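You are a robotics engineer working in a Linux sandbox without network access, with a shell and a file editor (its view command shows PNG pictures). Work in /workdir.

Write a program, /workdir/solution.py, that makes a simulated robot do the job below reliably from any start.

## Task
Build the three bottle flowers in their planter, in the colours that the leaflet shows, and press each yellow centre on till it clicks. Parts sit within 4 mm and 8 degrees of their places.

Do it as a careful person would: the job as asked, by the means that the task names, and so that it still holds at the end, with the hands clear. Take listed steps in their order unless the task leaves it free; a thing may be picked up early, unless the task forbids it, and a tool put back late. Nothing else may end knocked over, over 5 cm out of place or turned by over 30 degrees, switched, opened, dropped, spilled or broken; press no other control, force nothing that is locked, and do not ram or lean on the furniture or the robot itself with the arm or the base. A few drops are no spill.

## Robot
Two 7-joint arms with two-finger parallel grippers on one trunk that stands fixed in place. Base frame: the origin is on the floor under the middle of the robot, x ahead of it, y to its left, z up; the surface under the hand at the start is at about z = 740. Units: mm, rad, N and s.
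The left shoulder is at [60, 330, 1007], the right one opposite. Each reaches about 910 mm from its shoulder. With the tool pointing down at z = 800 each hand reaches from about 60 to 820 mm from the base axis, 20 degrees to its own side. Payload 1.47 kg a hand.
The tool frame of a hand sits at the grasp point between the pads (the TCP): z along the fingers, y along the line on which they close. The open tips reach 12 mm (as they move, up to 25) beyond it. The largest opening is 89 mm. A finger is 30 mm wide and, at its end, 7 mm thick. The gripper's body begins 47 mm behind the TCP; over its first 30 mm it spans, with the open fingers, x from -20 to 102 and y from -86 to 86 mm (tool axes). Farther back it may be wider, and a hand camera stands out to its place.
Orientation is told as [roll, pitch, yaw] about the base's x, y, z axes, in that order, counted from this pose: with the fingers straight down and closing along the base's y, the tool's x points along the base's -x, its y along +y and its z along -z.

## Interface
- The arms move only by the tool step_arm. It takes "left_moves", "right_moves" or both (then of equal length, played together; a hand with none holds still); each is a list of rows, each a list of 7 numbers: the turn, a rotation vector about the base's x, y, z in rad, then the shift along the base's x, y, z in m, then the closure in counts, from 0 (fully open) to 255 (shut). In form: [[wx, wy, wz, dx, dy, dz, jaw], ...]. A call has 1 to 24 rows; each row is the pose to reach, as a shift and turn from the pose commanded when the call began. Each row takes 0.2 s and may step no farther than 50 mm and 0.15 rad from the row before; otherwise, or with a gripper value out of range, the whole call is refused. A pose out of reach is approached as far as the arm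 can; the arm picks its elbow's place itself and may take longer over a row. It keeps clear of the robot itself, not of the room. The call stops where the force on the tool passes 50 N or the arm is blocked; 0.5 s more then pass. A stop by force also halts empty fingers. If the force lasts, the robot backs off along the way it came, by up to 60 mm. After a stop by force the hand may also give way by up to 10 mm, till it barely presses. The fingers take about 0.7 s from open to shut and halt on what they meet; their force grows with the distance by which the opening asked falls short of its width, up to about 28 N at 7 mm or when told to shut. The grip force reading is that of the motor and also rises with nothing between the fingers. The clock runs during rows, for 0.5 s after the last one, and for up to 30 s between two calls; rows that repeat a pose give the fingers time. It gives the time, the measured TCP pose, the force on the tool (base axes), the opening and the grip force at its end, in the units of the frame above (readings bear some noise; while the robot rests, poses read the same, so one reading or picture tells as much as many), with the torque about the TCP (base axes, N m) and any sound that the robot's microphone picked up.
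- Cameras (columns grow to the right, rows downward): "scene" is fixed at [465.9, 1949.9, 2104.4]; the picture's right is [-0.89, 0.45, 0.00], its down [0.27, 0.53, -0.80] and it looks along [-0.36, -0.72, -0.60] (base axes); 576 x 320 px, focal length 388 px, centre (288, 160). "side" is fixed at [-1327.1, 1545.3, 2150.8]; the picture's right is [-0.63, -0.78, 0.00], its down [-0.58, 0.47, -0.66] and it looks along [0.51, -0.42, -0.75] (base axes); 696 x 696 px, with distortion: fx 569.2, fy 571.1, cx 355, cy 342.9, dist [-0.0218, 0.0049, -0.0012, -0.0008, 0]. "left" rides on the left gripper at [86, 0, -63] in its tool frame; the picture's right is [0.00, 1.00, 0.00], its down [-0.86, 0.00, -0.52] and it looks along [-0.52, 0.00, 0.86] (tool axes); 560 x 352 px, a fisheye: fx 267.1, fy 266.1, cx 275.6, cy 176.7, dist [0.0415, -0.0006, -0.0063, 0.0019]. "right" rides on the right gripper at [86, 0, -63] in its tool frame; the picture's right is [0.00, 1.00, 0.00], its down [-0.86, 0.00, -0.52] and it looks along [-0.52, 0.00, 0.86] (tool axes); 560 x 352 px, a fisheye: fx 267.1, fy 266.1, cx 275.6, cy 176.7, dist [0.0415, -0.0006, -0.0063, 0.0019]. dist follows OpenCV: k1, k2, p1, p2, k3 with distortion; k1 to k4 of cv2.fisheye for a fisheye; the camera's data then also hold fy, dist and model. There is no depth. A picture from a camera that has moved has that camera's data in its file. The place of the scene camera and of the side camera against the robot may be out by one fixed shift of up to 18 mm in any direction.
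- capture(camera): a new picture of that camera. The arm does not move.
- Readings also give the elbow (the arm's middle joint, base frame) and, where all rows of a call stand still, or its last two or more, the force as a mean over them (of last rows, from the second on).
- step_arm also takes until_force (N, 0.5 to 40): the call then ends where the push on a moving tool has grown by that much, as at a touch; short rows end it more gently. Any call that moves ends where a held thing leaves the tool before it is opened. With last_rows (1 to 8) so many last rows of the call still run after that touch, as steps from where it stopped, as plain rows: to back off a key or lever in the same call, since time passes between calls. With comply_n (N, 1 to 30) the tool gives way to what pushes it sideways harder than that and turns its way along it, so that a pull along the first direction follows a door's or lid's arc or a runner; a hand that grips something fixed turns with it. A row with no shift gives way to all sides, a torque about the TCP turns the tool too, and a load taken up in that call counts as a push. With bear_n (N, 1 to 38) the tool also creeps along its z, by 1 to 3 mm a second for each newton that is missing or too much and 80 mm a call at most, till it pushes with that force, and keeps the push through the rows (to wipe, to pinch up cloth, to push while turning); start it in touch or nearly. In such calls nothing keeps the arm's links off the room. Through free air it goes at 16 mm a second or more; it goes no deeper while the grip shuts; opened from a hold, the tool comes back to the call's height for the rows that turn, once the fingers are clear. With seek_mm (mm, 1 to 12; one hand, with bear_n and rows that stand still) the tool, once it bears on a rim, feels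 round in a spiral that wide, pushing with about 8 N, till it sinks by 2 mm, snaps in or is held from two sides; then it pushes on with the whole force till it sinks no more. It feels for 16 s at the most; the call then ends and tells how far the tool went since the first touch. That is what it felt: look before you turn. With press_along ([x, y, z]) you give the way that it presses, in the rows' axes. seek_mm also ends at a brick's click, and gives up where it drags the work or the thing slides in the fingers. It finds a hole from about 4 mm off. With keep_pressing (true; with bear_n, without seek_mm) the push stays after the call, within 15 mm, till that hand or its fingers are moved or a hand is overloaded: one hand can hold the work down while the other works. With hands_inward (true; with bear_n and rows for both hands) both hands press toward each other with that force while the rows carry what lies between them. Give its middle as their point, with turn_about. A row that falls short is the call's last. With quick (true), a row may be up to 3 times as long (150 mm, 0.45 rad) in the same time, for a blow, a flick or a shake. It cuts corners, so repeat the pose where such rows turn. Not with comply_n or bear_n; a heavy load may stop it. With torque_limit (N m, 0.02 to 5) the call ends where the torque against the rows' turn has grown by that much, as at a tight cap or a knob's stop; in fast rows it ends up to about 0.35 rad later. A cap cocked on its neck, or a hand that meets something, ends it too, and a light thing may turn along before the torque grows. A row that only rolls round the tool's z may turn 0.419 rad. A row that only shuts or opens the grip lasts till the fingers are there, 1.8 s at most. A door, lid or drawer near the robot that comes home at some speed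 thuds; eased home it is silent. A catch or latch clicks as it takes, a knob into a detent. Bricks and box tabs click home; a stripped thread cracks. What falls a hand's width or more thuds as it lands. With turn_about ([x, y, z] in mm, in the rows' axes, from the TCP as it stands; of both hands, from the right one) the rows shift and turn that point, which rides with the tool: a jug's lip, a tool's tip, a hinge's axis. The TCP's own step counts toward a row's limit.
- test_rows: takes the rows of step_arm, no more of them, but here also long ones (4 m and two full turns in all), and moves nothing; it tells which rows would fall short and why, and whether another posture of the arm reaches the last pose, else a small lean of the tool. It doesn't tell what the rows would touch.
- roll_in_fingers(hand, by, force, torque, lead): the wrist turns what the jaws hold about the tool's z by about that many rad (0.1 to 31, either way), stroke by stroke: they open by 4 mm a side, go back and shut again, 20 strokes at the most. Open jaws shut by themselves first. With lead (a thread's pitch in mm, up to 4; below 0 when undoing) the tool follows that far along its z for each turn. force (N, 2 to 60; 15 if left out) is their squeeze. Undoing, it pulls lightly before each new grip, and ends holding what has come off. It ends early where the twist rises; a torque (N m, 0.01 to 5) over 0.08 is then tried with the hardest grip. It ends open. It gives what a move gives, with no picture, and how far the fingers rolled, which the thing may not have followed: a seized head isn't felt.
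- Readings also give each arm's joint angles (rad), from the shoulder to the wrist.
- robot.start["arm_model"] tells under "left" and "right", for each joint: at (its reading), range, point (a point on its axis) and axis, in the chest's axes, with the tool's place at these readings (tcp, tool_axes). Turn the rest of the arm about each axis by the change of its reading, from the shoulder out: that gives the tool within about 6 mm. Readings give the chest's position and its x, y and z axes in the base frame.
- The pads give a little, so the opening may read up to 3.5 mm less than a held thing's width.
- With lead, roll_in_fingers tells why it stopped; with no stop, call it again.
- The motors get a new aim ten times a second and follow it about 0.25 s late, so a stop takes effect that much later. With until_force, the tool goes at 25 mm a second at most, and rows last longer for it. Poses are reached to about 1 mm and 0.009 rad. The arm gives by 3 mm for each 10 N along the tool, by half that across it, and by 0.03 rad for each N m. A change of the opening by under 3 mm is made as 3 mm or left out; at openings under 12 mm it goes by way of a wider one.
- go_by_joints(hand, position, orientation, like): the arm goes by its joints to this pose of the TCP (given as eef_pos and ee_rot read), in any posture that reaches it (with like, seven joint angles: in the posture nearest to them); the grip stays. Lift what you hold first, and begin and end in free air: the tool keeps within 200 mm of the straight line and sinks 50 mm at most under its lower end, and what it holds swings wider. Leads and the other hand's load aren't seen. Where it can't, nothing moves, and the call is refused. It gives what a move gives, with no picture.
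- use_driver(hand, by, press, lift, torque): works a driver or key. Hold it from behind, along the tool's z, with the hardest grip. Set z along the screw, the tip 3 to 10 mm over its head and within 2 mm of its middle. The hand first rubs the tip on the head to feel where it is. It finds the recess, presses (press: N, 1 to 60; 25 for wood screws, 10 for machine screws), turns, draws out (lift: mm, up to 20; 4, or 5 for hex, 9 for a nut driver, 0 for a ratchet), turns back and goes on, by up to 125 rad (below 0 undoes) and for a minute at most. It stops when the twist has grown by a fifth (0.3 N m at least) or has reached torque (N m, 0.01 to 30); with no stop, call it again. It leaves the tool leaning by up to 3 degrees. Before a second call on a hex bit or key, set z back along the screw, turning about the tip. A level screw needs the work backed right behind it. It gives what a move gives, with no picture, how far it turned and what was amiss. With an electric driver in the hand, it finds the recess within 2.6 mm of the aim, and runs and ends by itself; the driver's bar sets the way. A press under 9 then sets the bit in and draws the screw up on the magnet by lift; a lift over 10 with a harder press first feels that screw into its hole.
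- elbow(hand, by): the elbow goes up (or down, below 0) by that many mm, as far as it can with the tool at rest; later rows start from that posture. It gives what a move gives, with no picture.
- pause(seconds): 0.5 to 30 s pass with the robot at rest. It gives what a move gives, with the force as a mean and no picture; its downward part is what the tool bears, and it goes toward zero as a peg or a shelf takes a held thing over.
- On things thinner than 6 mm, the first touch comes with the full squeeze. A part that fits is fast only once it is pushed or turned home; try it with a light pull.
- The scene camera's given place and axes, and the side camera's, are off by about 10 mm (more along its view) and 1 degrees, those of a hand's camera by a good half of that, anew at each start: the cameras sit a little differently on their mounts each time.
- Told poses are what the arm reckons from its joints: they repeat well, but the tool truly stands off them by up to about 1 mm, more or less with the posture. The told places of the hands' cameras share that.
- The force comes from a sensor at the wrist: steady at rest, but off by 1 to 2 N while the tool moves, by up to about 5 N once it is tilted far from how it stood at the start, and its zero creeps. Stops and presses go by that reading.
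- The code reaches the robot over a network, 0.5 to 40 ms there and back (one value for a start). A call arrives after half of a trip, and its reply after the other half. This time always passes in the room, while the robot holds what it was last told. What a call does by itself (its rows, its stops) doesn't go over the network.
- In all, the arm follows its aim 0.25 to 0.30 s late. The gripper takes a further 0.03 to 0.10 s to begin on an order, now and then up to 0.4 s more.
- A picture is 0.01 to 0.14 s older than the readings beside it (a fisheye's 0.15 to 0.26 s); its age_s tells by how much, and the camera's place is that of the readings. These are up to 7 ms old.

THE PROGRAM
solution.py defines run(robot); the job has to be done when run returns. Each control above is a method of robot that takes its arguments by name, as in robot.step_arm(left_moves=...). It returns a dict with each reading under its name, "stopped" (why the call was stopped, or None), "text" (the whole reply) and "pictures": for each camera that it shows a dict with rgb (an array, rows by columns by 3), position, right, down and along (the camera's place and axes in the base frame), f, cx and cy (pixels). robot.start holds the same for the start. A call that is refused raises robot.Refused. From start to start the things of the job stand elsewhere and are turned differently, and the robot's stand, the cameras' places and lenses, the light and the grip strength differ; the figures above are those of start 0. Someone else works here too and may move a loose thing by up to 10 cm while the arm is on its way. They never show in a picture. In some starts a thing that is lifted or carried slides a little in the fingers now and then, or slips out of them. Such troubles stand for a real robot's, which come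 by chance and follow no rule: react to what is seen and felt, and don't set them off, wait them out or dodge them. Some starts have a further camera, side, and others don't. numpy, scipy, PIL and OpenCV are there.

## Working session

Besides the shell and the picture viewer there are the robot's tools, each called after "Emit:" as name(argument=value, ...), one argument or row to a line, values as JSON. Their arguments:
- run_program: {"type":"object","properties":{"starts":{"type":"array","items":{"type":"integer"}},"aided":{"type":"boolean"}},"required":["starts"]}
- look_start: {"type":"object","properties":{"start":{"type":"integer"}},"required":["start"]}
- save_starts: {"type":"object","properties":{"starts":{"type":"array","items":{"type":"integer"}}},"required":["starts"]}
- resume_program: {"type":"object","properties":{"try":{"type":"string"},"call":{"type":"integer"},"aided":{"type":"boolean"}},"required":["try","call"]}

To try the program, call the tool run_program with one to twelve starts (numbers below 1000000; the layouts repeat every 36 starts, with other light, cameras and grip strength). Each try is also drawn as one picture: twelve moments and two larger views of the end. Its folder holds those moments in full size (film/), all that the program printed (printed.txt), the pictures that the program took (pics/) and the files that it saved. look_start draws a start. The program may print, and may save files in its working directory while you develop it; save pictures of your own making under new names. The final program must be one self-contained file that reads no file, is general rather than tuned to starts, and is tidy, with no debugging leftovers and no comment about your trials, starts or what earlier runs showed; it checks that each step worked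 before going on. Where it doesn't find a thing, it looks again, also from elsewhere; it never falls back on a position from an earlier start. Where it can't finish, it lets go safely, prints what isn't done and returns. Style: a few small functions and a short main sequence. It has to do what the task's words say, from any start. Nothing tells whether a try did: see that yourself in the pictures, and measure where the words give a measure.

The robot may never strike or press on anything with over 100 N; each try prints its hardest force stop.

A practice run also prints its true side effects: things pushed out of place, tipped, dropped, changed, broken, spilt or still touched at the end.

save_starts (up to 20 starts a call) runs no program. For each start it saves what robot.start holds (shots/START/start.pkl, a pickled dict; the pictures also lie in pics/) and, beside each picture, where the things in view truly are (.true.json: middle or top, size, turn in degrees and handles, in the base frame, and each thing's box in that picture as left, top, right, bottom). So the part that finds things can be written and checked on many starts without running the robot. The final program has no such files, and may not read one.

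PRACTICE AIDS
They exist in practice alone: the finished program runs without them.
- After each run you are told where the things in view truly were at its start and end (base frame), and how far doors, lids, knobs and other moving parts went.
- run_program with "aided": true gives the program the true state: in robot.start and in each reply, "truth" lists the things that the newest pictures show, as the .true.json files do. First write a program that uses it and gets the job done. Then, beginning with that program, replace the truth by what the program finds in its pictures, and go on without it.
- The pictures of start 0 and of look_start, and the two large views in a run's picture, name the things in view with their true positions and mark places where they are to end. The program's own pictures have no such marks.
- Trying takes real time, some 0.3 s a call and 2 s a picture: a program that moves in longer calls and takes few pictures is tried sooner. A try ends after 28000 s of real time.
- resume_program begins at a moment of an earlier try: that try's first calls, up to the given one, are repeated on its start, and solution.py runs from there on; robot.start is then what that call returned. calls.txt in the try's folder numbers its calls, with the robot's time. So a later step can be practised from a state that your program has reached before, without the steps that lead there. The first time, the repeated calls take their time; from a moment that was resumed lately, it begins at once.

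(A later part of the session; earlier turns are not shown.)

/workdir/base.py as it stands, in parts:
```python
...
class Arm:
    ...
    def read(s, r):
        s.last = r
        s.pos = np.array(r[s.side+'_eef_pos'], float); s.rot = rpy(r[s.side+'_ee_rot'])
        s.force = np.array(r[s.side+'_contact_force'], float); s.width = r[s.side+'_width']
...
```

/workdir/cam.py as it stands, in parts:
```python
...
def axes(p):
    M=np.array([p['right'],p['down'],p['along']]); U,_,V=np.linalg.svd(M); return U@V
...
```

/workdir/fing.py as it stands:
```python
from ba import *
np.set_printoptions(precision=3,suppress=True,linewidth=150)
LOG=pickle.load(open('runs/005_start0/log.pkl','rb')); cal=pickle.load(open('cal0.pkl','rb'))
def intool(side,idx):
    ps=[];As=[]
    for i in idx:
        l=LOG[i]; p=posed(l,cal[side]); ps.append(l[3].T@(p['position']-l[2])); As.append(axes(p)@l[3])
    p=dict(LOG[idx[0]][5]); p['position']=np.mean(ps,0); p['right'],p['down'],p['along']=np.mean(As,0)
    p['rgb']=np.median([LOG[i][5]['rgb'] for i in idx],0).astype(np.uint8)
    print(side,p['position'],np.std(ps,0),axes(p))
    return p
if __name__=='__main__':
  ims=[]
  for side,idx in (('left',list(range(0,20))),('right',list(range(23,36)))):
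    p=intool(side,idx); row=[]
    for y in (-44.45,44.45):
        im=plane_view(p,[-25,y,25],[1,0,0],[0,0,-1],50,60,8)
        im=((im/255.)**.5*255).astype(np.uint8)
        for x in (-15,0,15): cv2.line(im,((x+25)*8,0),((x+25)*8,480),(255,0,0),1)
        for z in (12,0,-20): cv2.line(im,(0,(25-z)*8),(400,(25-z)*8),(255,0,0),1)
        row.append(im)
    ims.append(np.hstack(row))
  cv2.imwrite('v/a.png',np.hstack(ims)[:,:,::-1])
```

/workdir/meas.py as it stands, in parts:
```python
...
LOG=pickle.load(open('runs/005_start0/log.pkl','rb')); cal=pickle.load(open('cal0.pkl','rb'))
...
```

View /workdir/v/a.png

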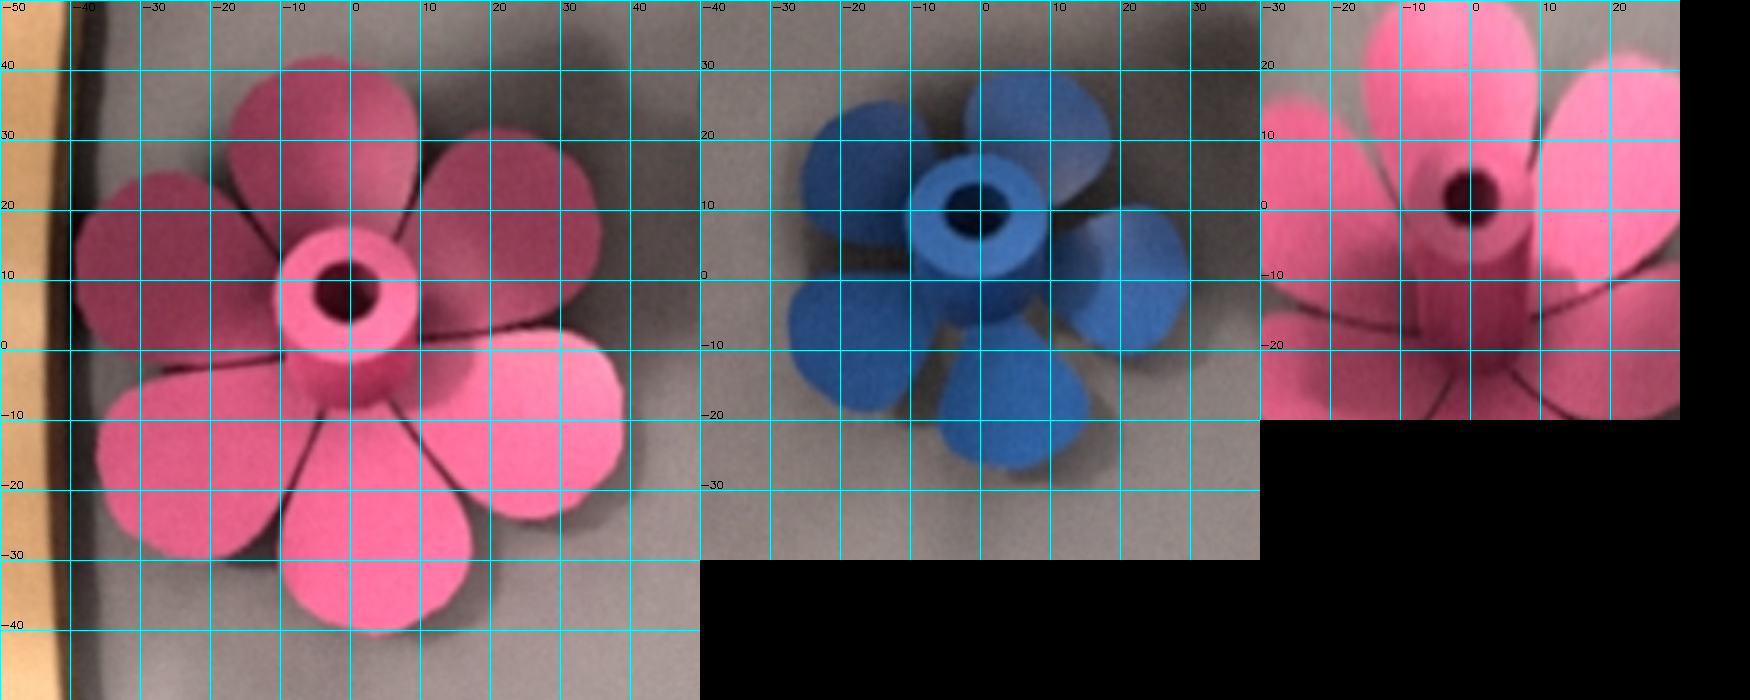

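```bash
cd /workdir; mkdir -p src; cat > src/10_geom.py <<'E'
import cv2
import numpy as np
from scipy.optimize import least_squares
from scipy.spatial.transform import Rotation

# ---------------------------------------------------------------- frames (mm, rad)

TABLE = 740.0
UP = np.array([0.0, 0.0, 1.0])
TOOL_DOWN = np.diag([-1.0, 1.0, -1.0])


def turn(vector):
    return Rotation.from_rotvec(np.array(vector, float)).as_matrix()


def turn_vector(matrix):
    return Rotation.from_matrix(matrix).as_rotvec()


def frame(position=(0, 0, 0), rotation=np.eye(3)):
    pose = np.eye(4)
    pose[:3, :3], pose[:3, 3] = rotation, position
    return pose


def upright(position, yaw=0.0):
    return frame(position, turn(UP * yaw))


def moved(pose, shift):
    return frame(shift) @ pose


def apply(pose, points):
    return np.asarray(points, float) @ pose[:3, :3].T + pose[:3, 3]


def inverse(pose):
    return np.linalg.inv(pose)


def unit(vector):
    return vector / (np.linalg.norm(vector, axis=-1, keepdims=True) + 1e-12)


def yaw_of(pose):
    return np.arctan2(pose[1, 0] - pose[0, 1], pose[0, 0] + pose[1, 1])


def tilt_of(pose):
    return np.arccos(np.clip(pose[2, 2], -1, 1))


def wrap(angle, period=2 * np.pi):
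    return (angle + period / 2) % period - period / 2


def ramp(value, low, high):
    return np.clip((value - low) / (high - low), 0, 1)

E
cat > src/30_vision.py <<'E'
# ---------------------------------------------------------------- pictures

# Hue, half width of the hue band and least saturation, with the table top taken as grey.
HUES = {"blue": (217, 22, 0.25), "purple": (272, 22, 0.2), "pink": (338, 13, 0.2),
        "red": (2, 7, 0.42), "orange": (23, 7, 0.55), "yellow": (50, 11, 0.45),
        "green": (112, 45, 0.22), "clay": (14, 6.5, 0.4), "wood": (34, 8, 0.25)}


class View:
    """One fisheye picture with the pose of its camera."""

    def __init__(self, picture, pose, balance=np.ones(3), hidden=None):
        self.picture, self.pose, self.hidden = picture, pose, hidden
        self.rgb = picture["rgb"].astype(np.float32) * np.float32(balance)
        self.focal = np.array([picture["f"], picture["fy"]])
        self.middle = np.array([picture["cx"], picture["cy"]])
        self.maps = {}

    def stretch(self, angle):
        return np.polyval([*self.picture["dist"][::-1], 1.0], angle * angle)

    def local(self, points):
        return (np.asarray(points, float) - self.pose[:3, 3]) @ self.pose[:3, :3]

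    def project(self, points):
        local = self.local(points)
        radius = np.hypot(local[..., 0], local[..., 1])[..., None] + 1e-9
        angle = np.minimum(np.arctan2(radius, local[..., 2:]), 1.5)
        return self.middle + self.focal * local[..., :2] / radius * angle * self.stretch(angle)

    def rays(self, pixels):
        flat = (np.asarray(pixels, float) - self.middle) / self.focal
        angle = radius = np.linalg.norm(flat, axis=-1, keepdims=True) + 1e-9
        for _ in range(5):
            angle = radius / self.stretch(angle)
        return np.concatenate([flat / radius * np.sin(angle), np.cos(angle)], -1) @ self.pose[:3, :3].T

    def at_height(self, pixels, height):
        rays = self.rays(pixels)
        return self.pose[:3, 3] + rays * (height - self.pose[2, 3]) / np.minimum(rays[..., 2:], -1e-3)

    def sees(self, pixels):
        """Which of these pixels lie within the picture and beside the fingers."""
        rows, columns = self.rgb.shape[:2]
        x, y = np.round(pixels).astype(int).T
        inside = (x > 3) & (x < columns - 4) & (y > 3) & (y < rows - 4)
        inside &= np.linalg.norm((pixels - self.middle) / self.focal, axis=-1) < 1.08
        if self.hidden is not None:
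            inside &= ~self.hidden[y.clip(0, rows - 1), x.clip(0, columns - 1)]
        return inside

    def likeness(self, colour):
        """For each pixel, from 0 to 1, how much it has this colour."""
        if colour not in self.maps:
            if "hsv" not in self.maps:
                self.maps["hsv"] = cv2.cvtColor(cv2.GaussianBlur(self.rgb, (0, 0), 0.8), cv2.COLOR_RGB2HSV)
            self.maps[colour] = np.float32(colour_score(colour, *cv2.split(self.maps["hsv"])))
        return self.maps[colour]


def colour_score(colour, hue, saturation, value):
    if colour == "dark":
        return ramp(value, 95, 45)
    if colour == "soil":
        return ramp(abs(wrap(hue - 26, 360)), 13, 7) * ramp(saturation, 0.54, 0.42) \
            * ramp(saturation, 0.1, 0.2) * ramp(value, 175, 140)
    if colour == "white":
        warm = ramp(saturation * np.cos(np.radians(hue - 38)), 0.02, 0.06) * ramp(abs(wrap(hue - 40, 360)), 45, 25)
        return ramp(saturation, 0.3, 0.2) * np.maximum(warm * ramp(value, 70, 110), ramp(value, 185, 225))
    middle, width, least = HUES[colour]
    return ramp(abs(wrap(hue - middle, 360)), 1.25 * width, 0.75 * width) \
        * ramp(saturation, least - 0.08, least + 0.08) * ramp(value, 15, 30)


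def outline(view, piece, spacing=2.5):
    """Points along the silhouette of a convex piece, with their pixels and outward normals."""
    local = view.local(piece)
    if local[:, 2].min() < 15:
        return np.zeros((0, 3)), np.zeros((0, 2)), np.zeros((0, 2))
    hull = cv2.convexHull(np.float32(local[:, :2] / local[:, 2:]), returnPoints=False)[:, 0]
    corners = piece[np.append(hull, hull[0])]
    run = np.append(0, np.cumsum(np.linalg.norm(np.diff(view.project(corners), axis=0), axis=1) + 1e-6))
    marks = np.linspace(0, run[-1] - 0.2, max(8, int(run[-1] / spacing)), endpoint=False)
    points, ahead = (np.stack([np.interp(marks + gap, run, c) for c in corners.T], 1) for gap in (0, 0.2))
    pixels = view.project(points)
    return points, pixels, unit(view.project(ahead) - pixels)[:, ::-1] * (1, -1)


def silhouette(view, pieces):
    mask = np.zeros(view.rgb.shape[:2], np.uint8)
    for piece in pieces:
        pixels = outline(view, piece)[1]
        if len(pixels):
            cv2.fillPoly(mask, [np.int32(np.round(pixels * 8))], 1, shift=3)
    return mask


def sample(image, pixels):
    pixels = np.float32(pixels)
    return cv2.remap(image, pixels[..., 0], pixels[..., 1], cv2.INTER_LINEAR, borderMode=cv2.BORDER_REPLICATE)


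def match_edges(view, pieces, colour, reach):
    """Pairs the visible silhouette of the pieces with edges of that colour up to `reach` pixels off."""
    points, pixels, normals = (np.concatenate(a) for a in zip(*(outline(view, p) for p in pieces)))
    keep = view.sees(pixels - 2 * normals) & view.sees(pixels + 2 * normals)
    if keep.any() and len(pieces) > 1:
        cover = np.float32(silhouette(view, pieces))
        keep &= sample(cover, pixels[:, None] + normals[:, None] * [[2.0], [3.5]]).max(1) < 0.4
    points, pixels, normals = points[keep], pixels[keep], normals[keep]
    if not len(points):
        return points, pixels, normals, np.zeros(0, bool)
    offsets = np.arange(-reach - 1.5, reach + 1.6, 0.5)
    profile = sample(view.likeness(colour), pixels[:, None] + normals[:, None] * offsets[:, None])
    drop = profile[:, :-6] - profile[:, 6:]
    best = np.argmax(drop * (1 - 0.4 * (offsets[3:-3] / reach) ** 2), axis=1)
    found = drop[np.arange(len(best)), best] > 0.3
    edges = pixels + normals * offsets[best + 3, None]
    for _ in range(2):
        across = sample(view.rgb, edges[:, None] + normals[:, None] * np.linspace(-2, 2, 9)[:, None])
        step = across[:, :1] - across[:, -1:]
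        share = np.clip(((across - across[:, -1:]) * step).sum(2) / ((step * step).sum(2) + 1), 0, 1)
        edges = edges + normals * np.clip((share.sum(1, keepdims=True) - 0.5) / 2 - 2, -0.8, 0.8)
    return points, edges, normals, found & view.sees(edges)


def fit(views, shape, pose, freedom, reaches=(8, 5, 3, 2)):
    """Moves a shape ({colour: convex pieces}) onto its edges in the views.

    `freedom` is the expected error of `pose`: three shifts and three turns along the base's axes.
    Returns the pose and the share of the visible silhouette that lies on an edge.
    """
    pivot = apply(pose, np.concatenate(sum(shape.values(), [])).mean(0))
    freedom, change, share = np.array(freedom, float), np.zeros(6), 0.0

    def placed(change):
        shift, spin = np.split(change * freedom, 2)
        return frame(pivot + shift, turn(spin)) @ frame(-pivot) @ pose

    def gaps(change):
        now = placed(change)
        return np.concatenate([((view.project(apply(now, points)) - edges) * normals).sum(1)
                               for view, points, edges, normals in pairs])

    for reach in reaches:
        now, pairs, visible = placed(change), [], 0
        for view in views:
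            for colour, pieces in shape.items():
                points, edges, normals, found = match_edges(view, [apply(now, p) for p in pieces], colour, reach)
                pairs.append((view, apply(inverse(now), points[found]), edges[found], normals[found]))
                visible += len(found)
        if sum(len(pair[1]) for pair in pairs) < 8:
            return now, 0.0
        for _ in range(3):
            gap = gaps(change)
            slope = np.stack([(gaps(change + step) - gap) * 1e3 for step in np.eye(6) * 1e-3], 1)
            weight = 0.5 / (1 + (gap / (0.25 * reach)) ** 2)
            change -= np.linalg.solve(slope.T * weight @ slope + np.eye(6), slope.T @ (weight * gap) + change)
        share = np.sum(abs(gaps(change)) < 1.0) / visible
    return placed(change), share

E
cat > dev.py <<'E'
import glob,pickle,json,sys
import numpy as np
for f in sorted(glob.glob('/workdir/src/[0-8]*.py')): exec(compile(open(f).read(),f,'exec'))
np.set_printoptions(precision=2,suppress=True,linewidth=160)
def draw(view,items,centre=None,half=70,scale=4):
    """items: list of (shape,pose)"""
    im=np.clip(view.rgb,0,255).astype(np.uint8)
    if centre is None: o=np.zeros(2); im=cv2.resize(im,None,fx=scale,fy=scale,interpolation=cv2.INTER_CUBIC)
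    else:
        o=np.round(view.project(centre))-half
        im=cv2.resize(cv2.getRectSubPix(im,(2*half+1,2*half+1),tuple(map(float,o+half))),None,fx=scale,fy=scale,interpolation=cv2.INTER_CUBIC)
    for shape,pose in items:
        for colour,pieces in shape.items():
            pts,edges,n,found=match_edges(view,[apply(pose,p) for p in pieces],colour,2)
            for q,f in zip(view.project(pts),found):
                cv2.circle(im,tuple(np.int32((q-o+.5)*scale-.5)),1,(0,255,0) if f else (255,0,255),-1)
    return im
def sheet(ims,cols,out='/workdir/v/a.png'):
    h=max(i.shape[0] for i in ims); w=max(i.shape[1] for i in ims)
    ims=[cv2.copyMakeBorder(i,0,h-i.shape[0],0,w-i.shape[1],cv2.BORDER_CONSTANT) for i in ims]
    while len(ims)%cols: ims.append(np.zeros_like(ims[0]))
    cv2.imwrite(out,np.vstack([np.hstack(ims[i:i+cols]) for i in range(0,len(ims),cols)])[:,:,::-1])
def shape_fit(make,x0,obs,sig,iters=6,reach=(4,3,2,2,2,2)):
    """obs: list of [views,pose,freedom]; fits shape params jointly with poses (numerical, via normal displacement)"""
    x=np.array(x0,float); sig=np.array(sig,float)
    for it in range(iters):
        rows=[]
        for o in obs: o[1],sh=fit(o[0],make(x),o[1],o[2],(reach[it],2))
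        data=[]
        S=make(x)
        for k,(views,pose,fr) in enumerate(obs):
            for v in views:
                for c,ps in S.items():
                    P=[apply(pose,p) for p in ps]
                    pts,e,n,f=match_edges(v,P,c,reach[it]); 
                    if not f.any(): continue
                    pts=apply(inverse(pose),pts[f]); allp=np.concatenate(ps)
                    # express each point by the two vertices of its segment
                    W=np.zeros((len(pts),len(allp))); best=np.full(len(pts),1e9); off=0
                    for p in ps:
                        loc=v.local(apply(pose,p))
                        if loc[:,2].min()>=15:
                            h=cv2.convexHull(np.float32(loc[:,:2]/loc[:,2:]),returnPoints=False)[:,0]
                            for a,b in zip(h,np.roll(h,-1)):
                                d=p[b]-p[a]; t=np.clip((pts-p[a])@d/(d@d+1e-9),0,1); dist=np.linalg.norm(p[a]+t[:,None]*d-pts,axis=1); m=dist<best
                                best[m]=dist[m]; W[m]=0; W[m,off+a]=1-t[m]; W[m,off+b]=t[m]
                        off+=len(p)
                    data.append((k,v,c,W,e[f],n[f]))
        def r(z):
            S=make(z[:len(x)]); out=[]
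            for k,v,c,W,e,n in data:
                d=z[len(x)+6*k:len(x)+6*k+6]*obs[k][2]; pose=frame(obs[k][1][:3,3]+d[:3],turn(d[3:])@obs[k][1][:3,:3])
                out.append(((v.project(apply(pose,W@np.concatenate(S[c])))-e)*n).sum(1))
            return np.concatenate(out+[z[len(x):]*.5,(z[:len(x)]-x0)/sig*.5])
        s=least_squares(r,np.append(x,np.zeros(6*len(obs))),loss='cauchy',f_scale=.5,max_nfev=8); x=s.x[:len(x)]
        for k in range(len(obs)):
            d=s.x[len(x)+6*k:len(x)+6*k+6]*obs[k][2]; obs[k][1]=frame(obs[k][1][:3,3]+d[:3],turn(d[3:])@obs[k][1][:3,:3])
    print(x,'med',np.median(abs(s.fun)),len(s.fun))
    return x
E
cat > m3.py <<'E'
from dev import *
import meas
def mk(i):
    p=meas.P[i]; l=meas.LOG[i]
    return View(l[5],frame(p['position'],meas.axes(p).T),bal[l[0]])
bal={}
for s,i in (('left',10),('right',32)):
    px=meas.LOG[i][5]['rgb'][60:220].reshape(-1,3).astype(float); ch=px/(px.sum(1,keepdims=True)+1); t=np.median(px[(abs(ch[:,0]-ch[:,2])<.06)&(px.sum(1)>200)&(px.sum(1)<480)],0); bal[s]=t.mean()/t; print(t)
V=[mk(i) for i in range(36)]
for v in V:
    v.hidden=np.zeros((352,560),bool); v.hidden[225:,60:205]=1; v.hidden[225:,355:500]=1
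def disc(r,z,n=24,c=(0,0)):
    a=np.arange(n)*2*np.pi/n; r=r*2/(1+np.cos(np.pi/n)); return np.stack([c[0]+r*np.cos(a),c[1]+r*np.sin(a),np.full(n,z)],1)
def rod(r,z0,z1,n=24,c=(0,0)): return np.vstack([disc(r,z0,n,c),disc(r,z1,n,c)])
def ring(colour,n,x):
    hub,h,c,a,b,z0,slope,curl,root,bend=x
    t=np.linspace(-1.95,1.95,13); p=np.vstack([np.stack([c+a*np.cos(t),b*np.sin(t)],1),[[8,root],[8,-root]]])
    p=np.column_stack([p,z0+slope*(p[:,0]-8)+curl*p[:,1]**2/100+bend*(p[:,0]-8)**2/1000])
    return {colour:[rod(hub,0,h)]+[p@turn(UP*k*2*np.pi/n).T for k in range(n)]}
if __name__=='__main__':
    fr=np.array([5,5,5,.001,.001,.2])
    o=[[[V[i] for i in (10,11,12,13,14,15,16)],upright([480,133,740],np.radians(127)),fr]]
    x=shape_fit(lambda x:ring('pink',6,x),[8.5,19,27.5,13.5,13.5,1,.3,0,4,0],o,[.3,.1,3,3,3,1,.3,3,2,5]); print(o[0][1][:3,3],np.degrees(yaw_of(o[0][1])))
    ims=[draw(V[i],[(ring('pink',6,x),o[0][1])],o[0][1][:3,3],90,2.4) for i in (11,12,13,16)]
    o=[[[V[i] for i in (10,11,12,13,14,15,16)],upright([483,29,740],np.radians(-167)),fr]]
    x=shape_fit(lambda x:ring('blue',5,x),[8.5,18,19.5,10.5,10.5,1,.5,0,3,0],o,[.3,.1,3,3,3,1,.3,3,2,5]); print(o[0][1][:3,3],np.degrees(yaw_of(o[0][1])))
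    ims+=[draw(V[i],[(ring('blue',5,x),o[0][1])],o[0][1][:3,3],72,3) for i in (11,14,15,16)]
    def planter(x):
        return {'soil':[disc(x[0],h,32,(u,0)) for u,h in ((x[1],x[3]),(0,x[4]),(x[2],x[5]))],
          'clay':[np.array([[a*x[6],b*x[7],z] for a in(-1,1) for b in (-1,1) for z in (0,x[8])])]+[q for u,h in ((x[1],x[3]),(0,x[4]),(x[2],x[5])) for q in (rod(x[9],h-x[11],h+x[12],32,(u,0)),rod(x[10],x[8],h-x[11],32,(u,0)))]}
    o=[[[V[i] for i in list(range(11))+[14]],upright([607,-5,740],np.radians(-97)),fr]]
    x=shape_fit(planter,[24,-93,93,60,80,48,125,35,16,30,26,10,0],o,[3]*4+[.05]+[3]*8); print(o[0][1][:3,3],np.degrees(yaw_of(o[0][1])))
    ims+=[draw(V[i],[(planter(x),o[0][1])],apply(o[0][1],[u,0,60]),72,3) for i,u in ((0,0),(1,-93),(4,0),(1,90))]
    sheet(ims,4)
E
time python3 m3.py
```

```text
[143. 130. 127.]
[108. 102. 104.]
[ 8.91 19.01 28.67 12.3  13.9  -0.31  0.38  1.17  4.    0.67] med 0.35421858110633797 900
[480.37 133.04 740.32] 127.05533583654677
[ 8.98 18.23 21.36  8.47 10.99  1.31  0.18  1.92  3.84 15.89] med 0.2587522405753216 907
[483.29  29.07 740.5 ] -167.04421293246685
[ 25.24 -94.    93.86  59.9   79.9   45.88 124.33  34.53  14.56  30.91  26.87  10.35  -0.13] med 0.21391840625689848 5488
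[607.53  -4.94 741.32] -97.34165423190375
real	0m11.625s
user	0m15.463s
sys	0m0.474s
```

View /workdir/v/a.png

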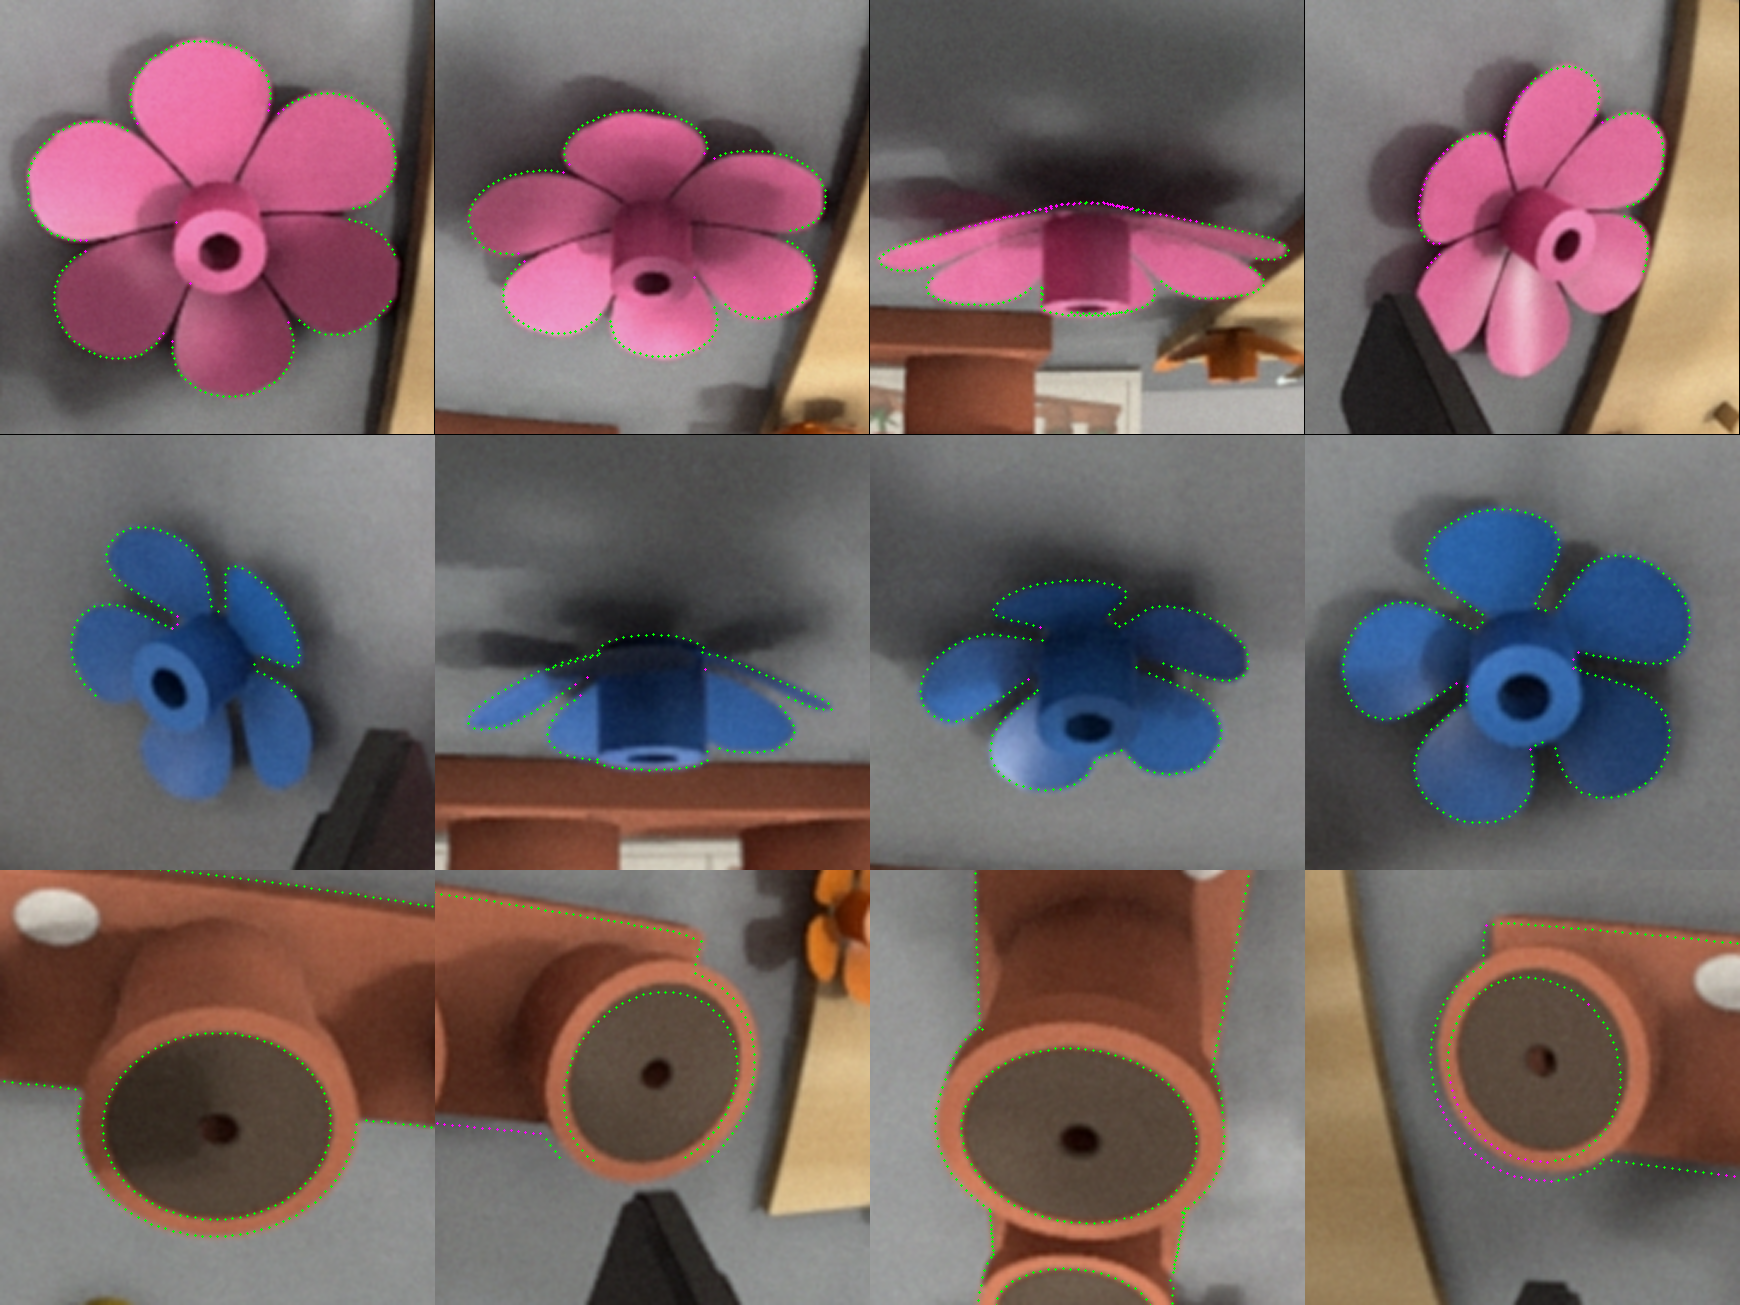

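```bash
cd /workdir
cat > m4.py <<'E'
from m3 import *
import fing
def fingers(x):
    px,pz,r,t,bz,c=x
    out=[]
    a=np.linspace(0,np.pi/2,4)
    prof=lambda w,z,r: np.array([[s*(w-r+r*np.cos(q)),z-r+r*np.sin(q)] for s in(-1,1) for q in a]+[[-w,-8],[w,-8]])
    for s in (-1,1):
        out.append(np.array([[u,s*y,z] for u,z in prof(px,pz,r) for y in (44.45,46.45)]))
        out.append(np.array([[u,s*y,z] for u,z in prof(15,bz,c) for y in (46.45,46.45+t)]))
    return {'dark':out}
o=[]
for side,idx in (('left',list(range(0,20))),('right',list(range(23,36)))):
    p=fing.intool(side,idx); v=View(p,frame(p['position'],meas.axes(p).T),bal[side]); o.append([[v],np.eye(4),np.array([.3,2,.3,1e-4,1e-4,1e-4])])
x=shape_fit(fingers,[14,10.5,3,5,11,3],o,[1,1,1,1,1,1])
for q in o: print(q[1][:3,3])
ims=[draw(q[0][0],[(fingers(x),q[1])],[0,y,0],50,4) for q in o for y in (-45,45)]
def sleeve(x):
    out=[rod(x[0],0,76,16)]
    for s,z0,z1,r,w,b in ((1,*x[1:6]),(-1,*x[6:11])):
        t=np.array([0,.2,.4,.6,.8,1]); hw=w*np.array([.3,.8,1,.9,.55,0.02]); 
        out.append(np.array([[s*(6+(r-6)*tt),k*h,z0+(z1-z0)*tt+b*tt*(1-tt)*4+x[11]*h*h/100] for tt,h in zip(t,hw) for k in(-1,1)]))
    return {'green':out}
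fr=np.array([5,5,5,.001,.001,.2])
o=[[[V[i] for i in range(23,36) if i!=24],upright(p,np.radians(-86)),fr] for p in ([499,-332,749],[591,-324,749],[683,-317,749])]
x=shape_fit(sleeve,[6.5,12,40,41,9,0,22,47,41,9,0,0],o,[1]+[4]*11)
for q in o: print(q[1][:3,3],np.degrees(yaw_of(q[1])))
ims+=[draw(V[i],[(sleeve(x),q[1]) for q in o],o[k][1][:3,3]+[0,0,40],50,4) for i,k in ((32,0),(34,0),(27,1),(30,2))]
def stem(x): return {'green':[rod(x[0],22,x[2],16)],'yellow':[rod(x[1],x[2],154,16)]}
o=[[[V[i] for i in range(23,36) if i!=24],upright(p,0),np.array([5,5,5,.03,.03,.001])] for p in ([513,-413,749],[598,-406,749],[682,-399,749])]
x=shape_fit(stem,[4,4,139],o,[1,1,3])
for q in o: print(q[1][:3,3],np.degrees(tilt_of(q[1])))
ims+=[draw(V[i],[(stem(x),q[1]) for q in o],o[k][1][:3,3]+[0,0,130],50,4) for i,k in ((32,0),(34,0))]
def cap(x): return {'yellow':[np.vstack([rod(x[0],0,x[1]),disc(x[2],14)])]}
o=[[[V[i] for i in (0,2,3,4,5,6,7,8,9,17,18)],upright([759,-48,740]),np.array([5,5,5,.001,.001,.001])]]
x=shape_fit(cap,[13.5,12.5,12],o,[1,2,2]); print(o[0][1][:3,3])
ims+=[draw(V[i],[(cap(x),o[0][1])],o[0][1][:3,3],25,8) for i in (18,2)]
sheet(ims,4)
E
python3 m4.py | tail -14
```

```text
 [-0.514  0.     0.858]]
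[14.723 11.054  2.938  5.34  12.423  3.014] med 0.09772418238379728 248
[ 0.33   0.457 -0.633]
[-0.037  1.394 -0.594]
[ 6.446  8.648 38.554 39.509  9.399 -3.914 21.82  47.44  37.609  8.8   -3.222  1.724] med 0.2498931859407227 2229
[ 500.325 -329.189  748.401] -86.30740191509491
[ 592.006 -321.988  748.601] -85.94086907887122
[ 683.857 -315.039  748.509] -85.90262592387549
[  3.763   3.756 138.312] med 0.19987295193533258 1905
[ 513.642 -411.748  750.215] 0.19679871130176546
[ 598.825 -405.427  750.056] 0.24503372575507568
[ 683.903 -399.026  749.375] 0.16447839686194177
[13.171 12.456 12.028] med 0.1429720229199474 283
[760.537 -46.726 740.45 ]
```

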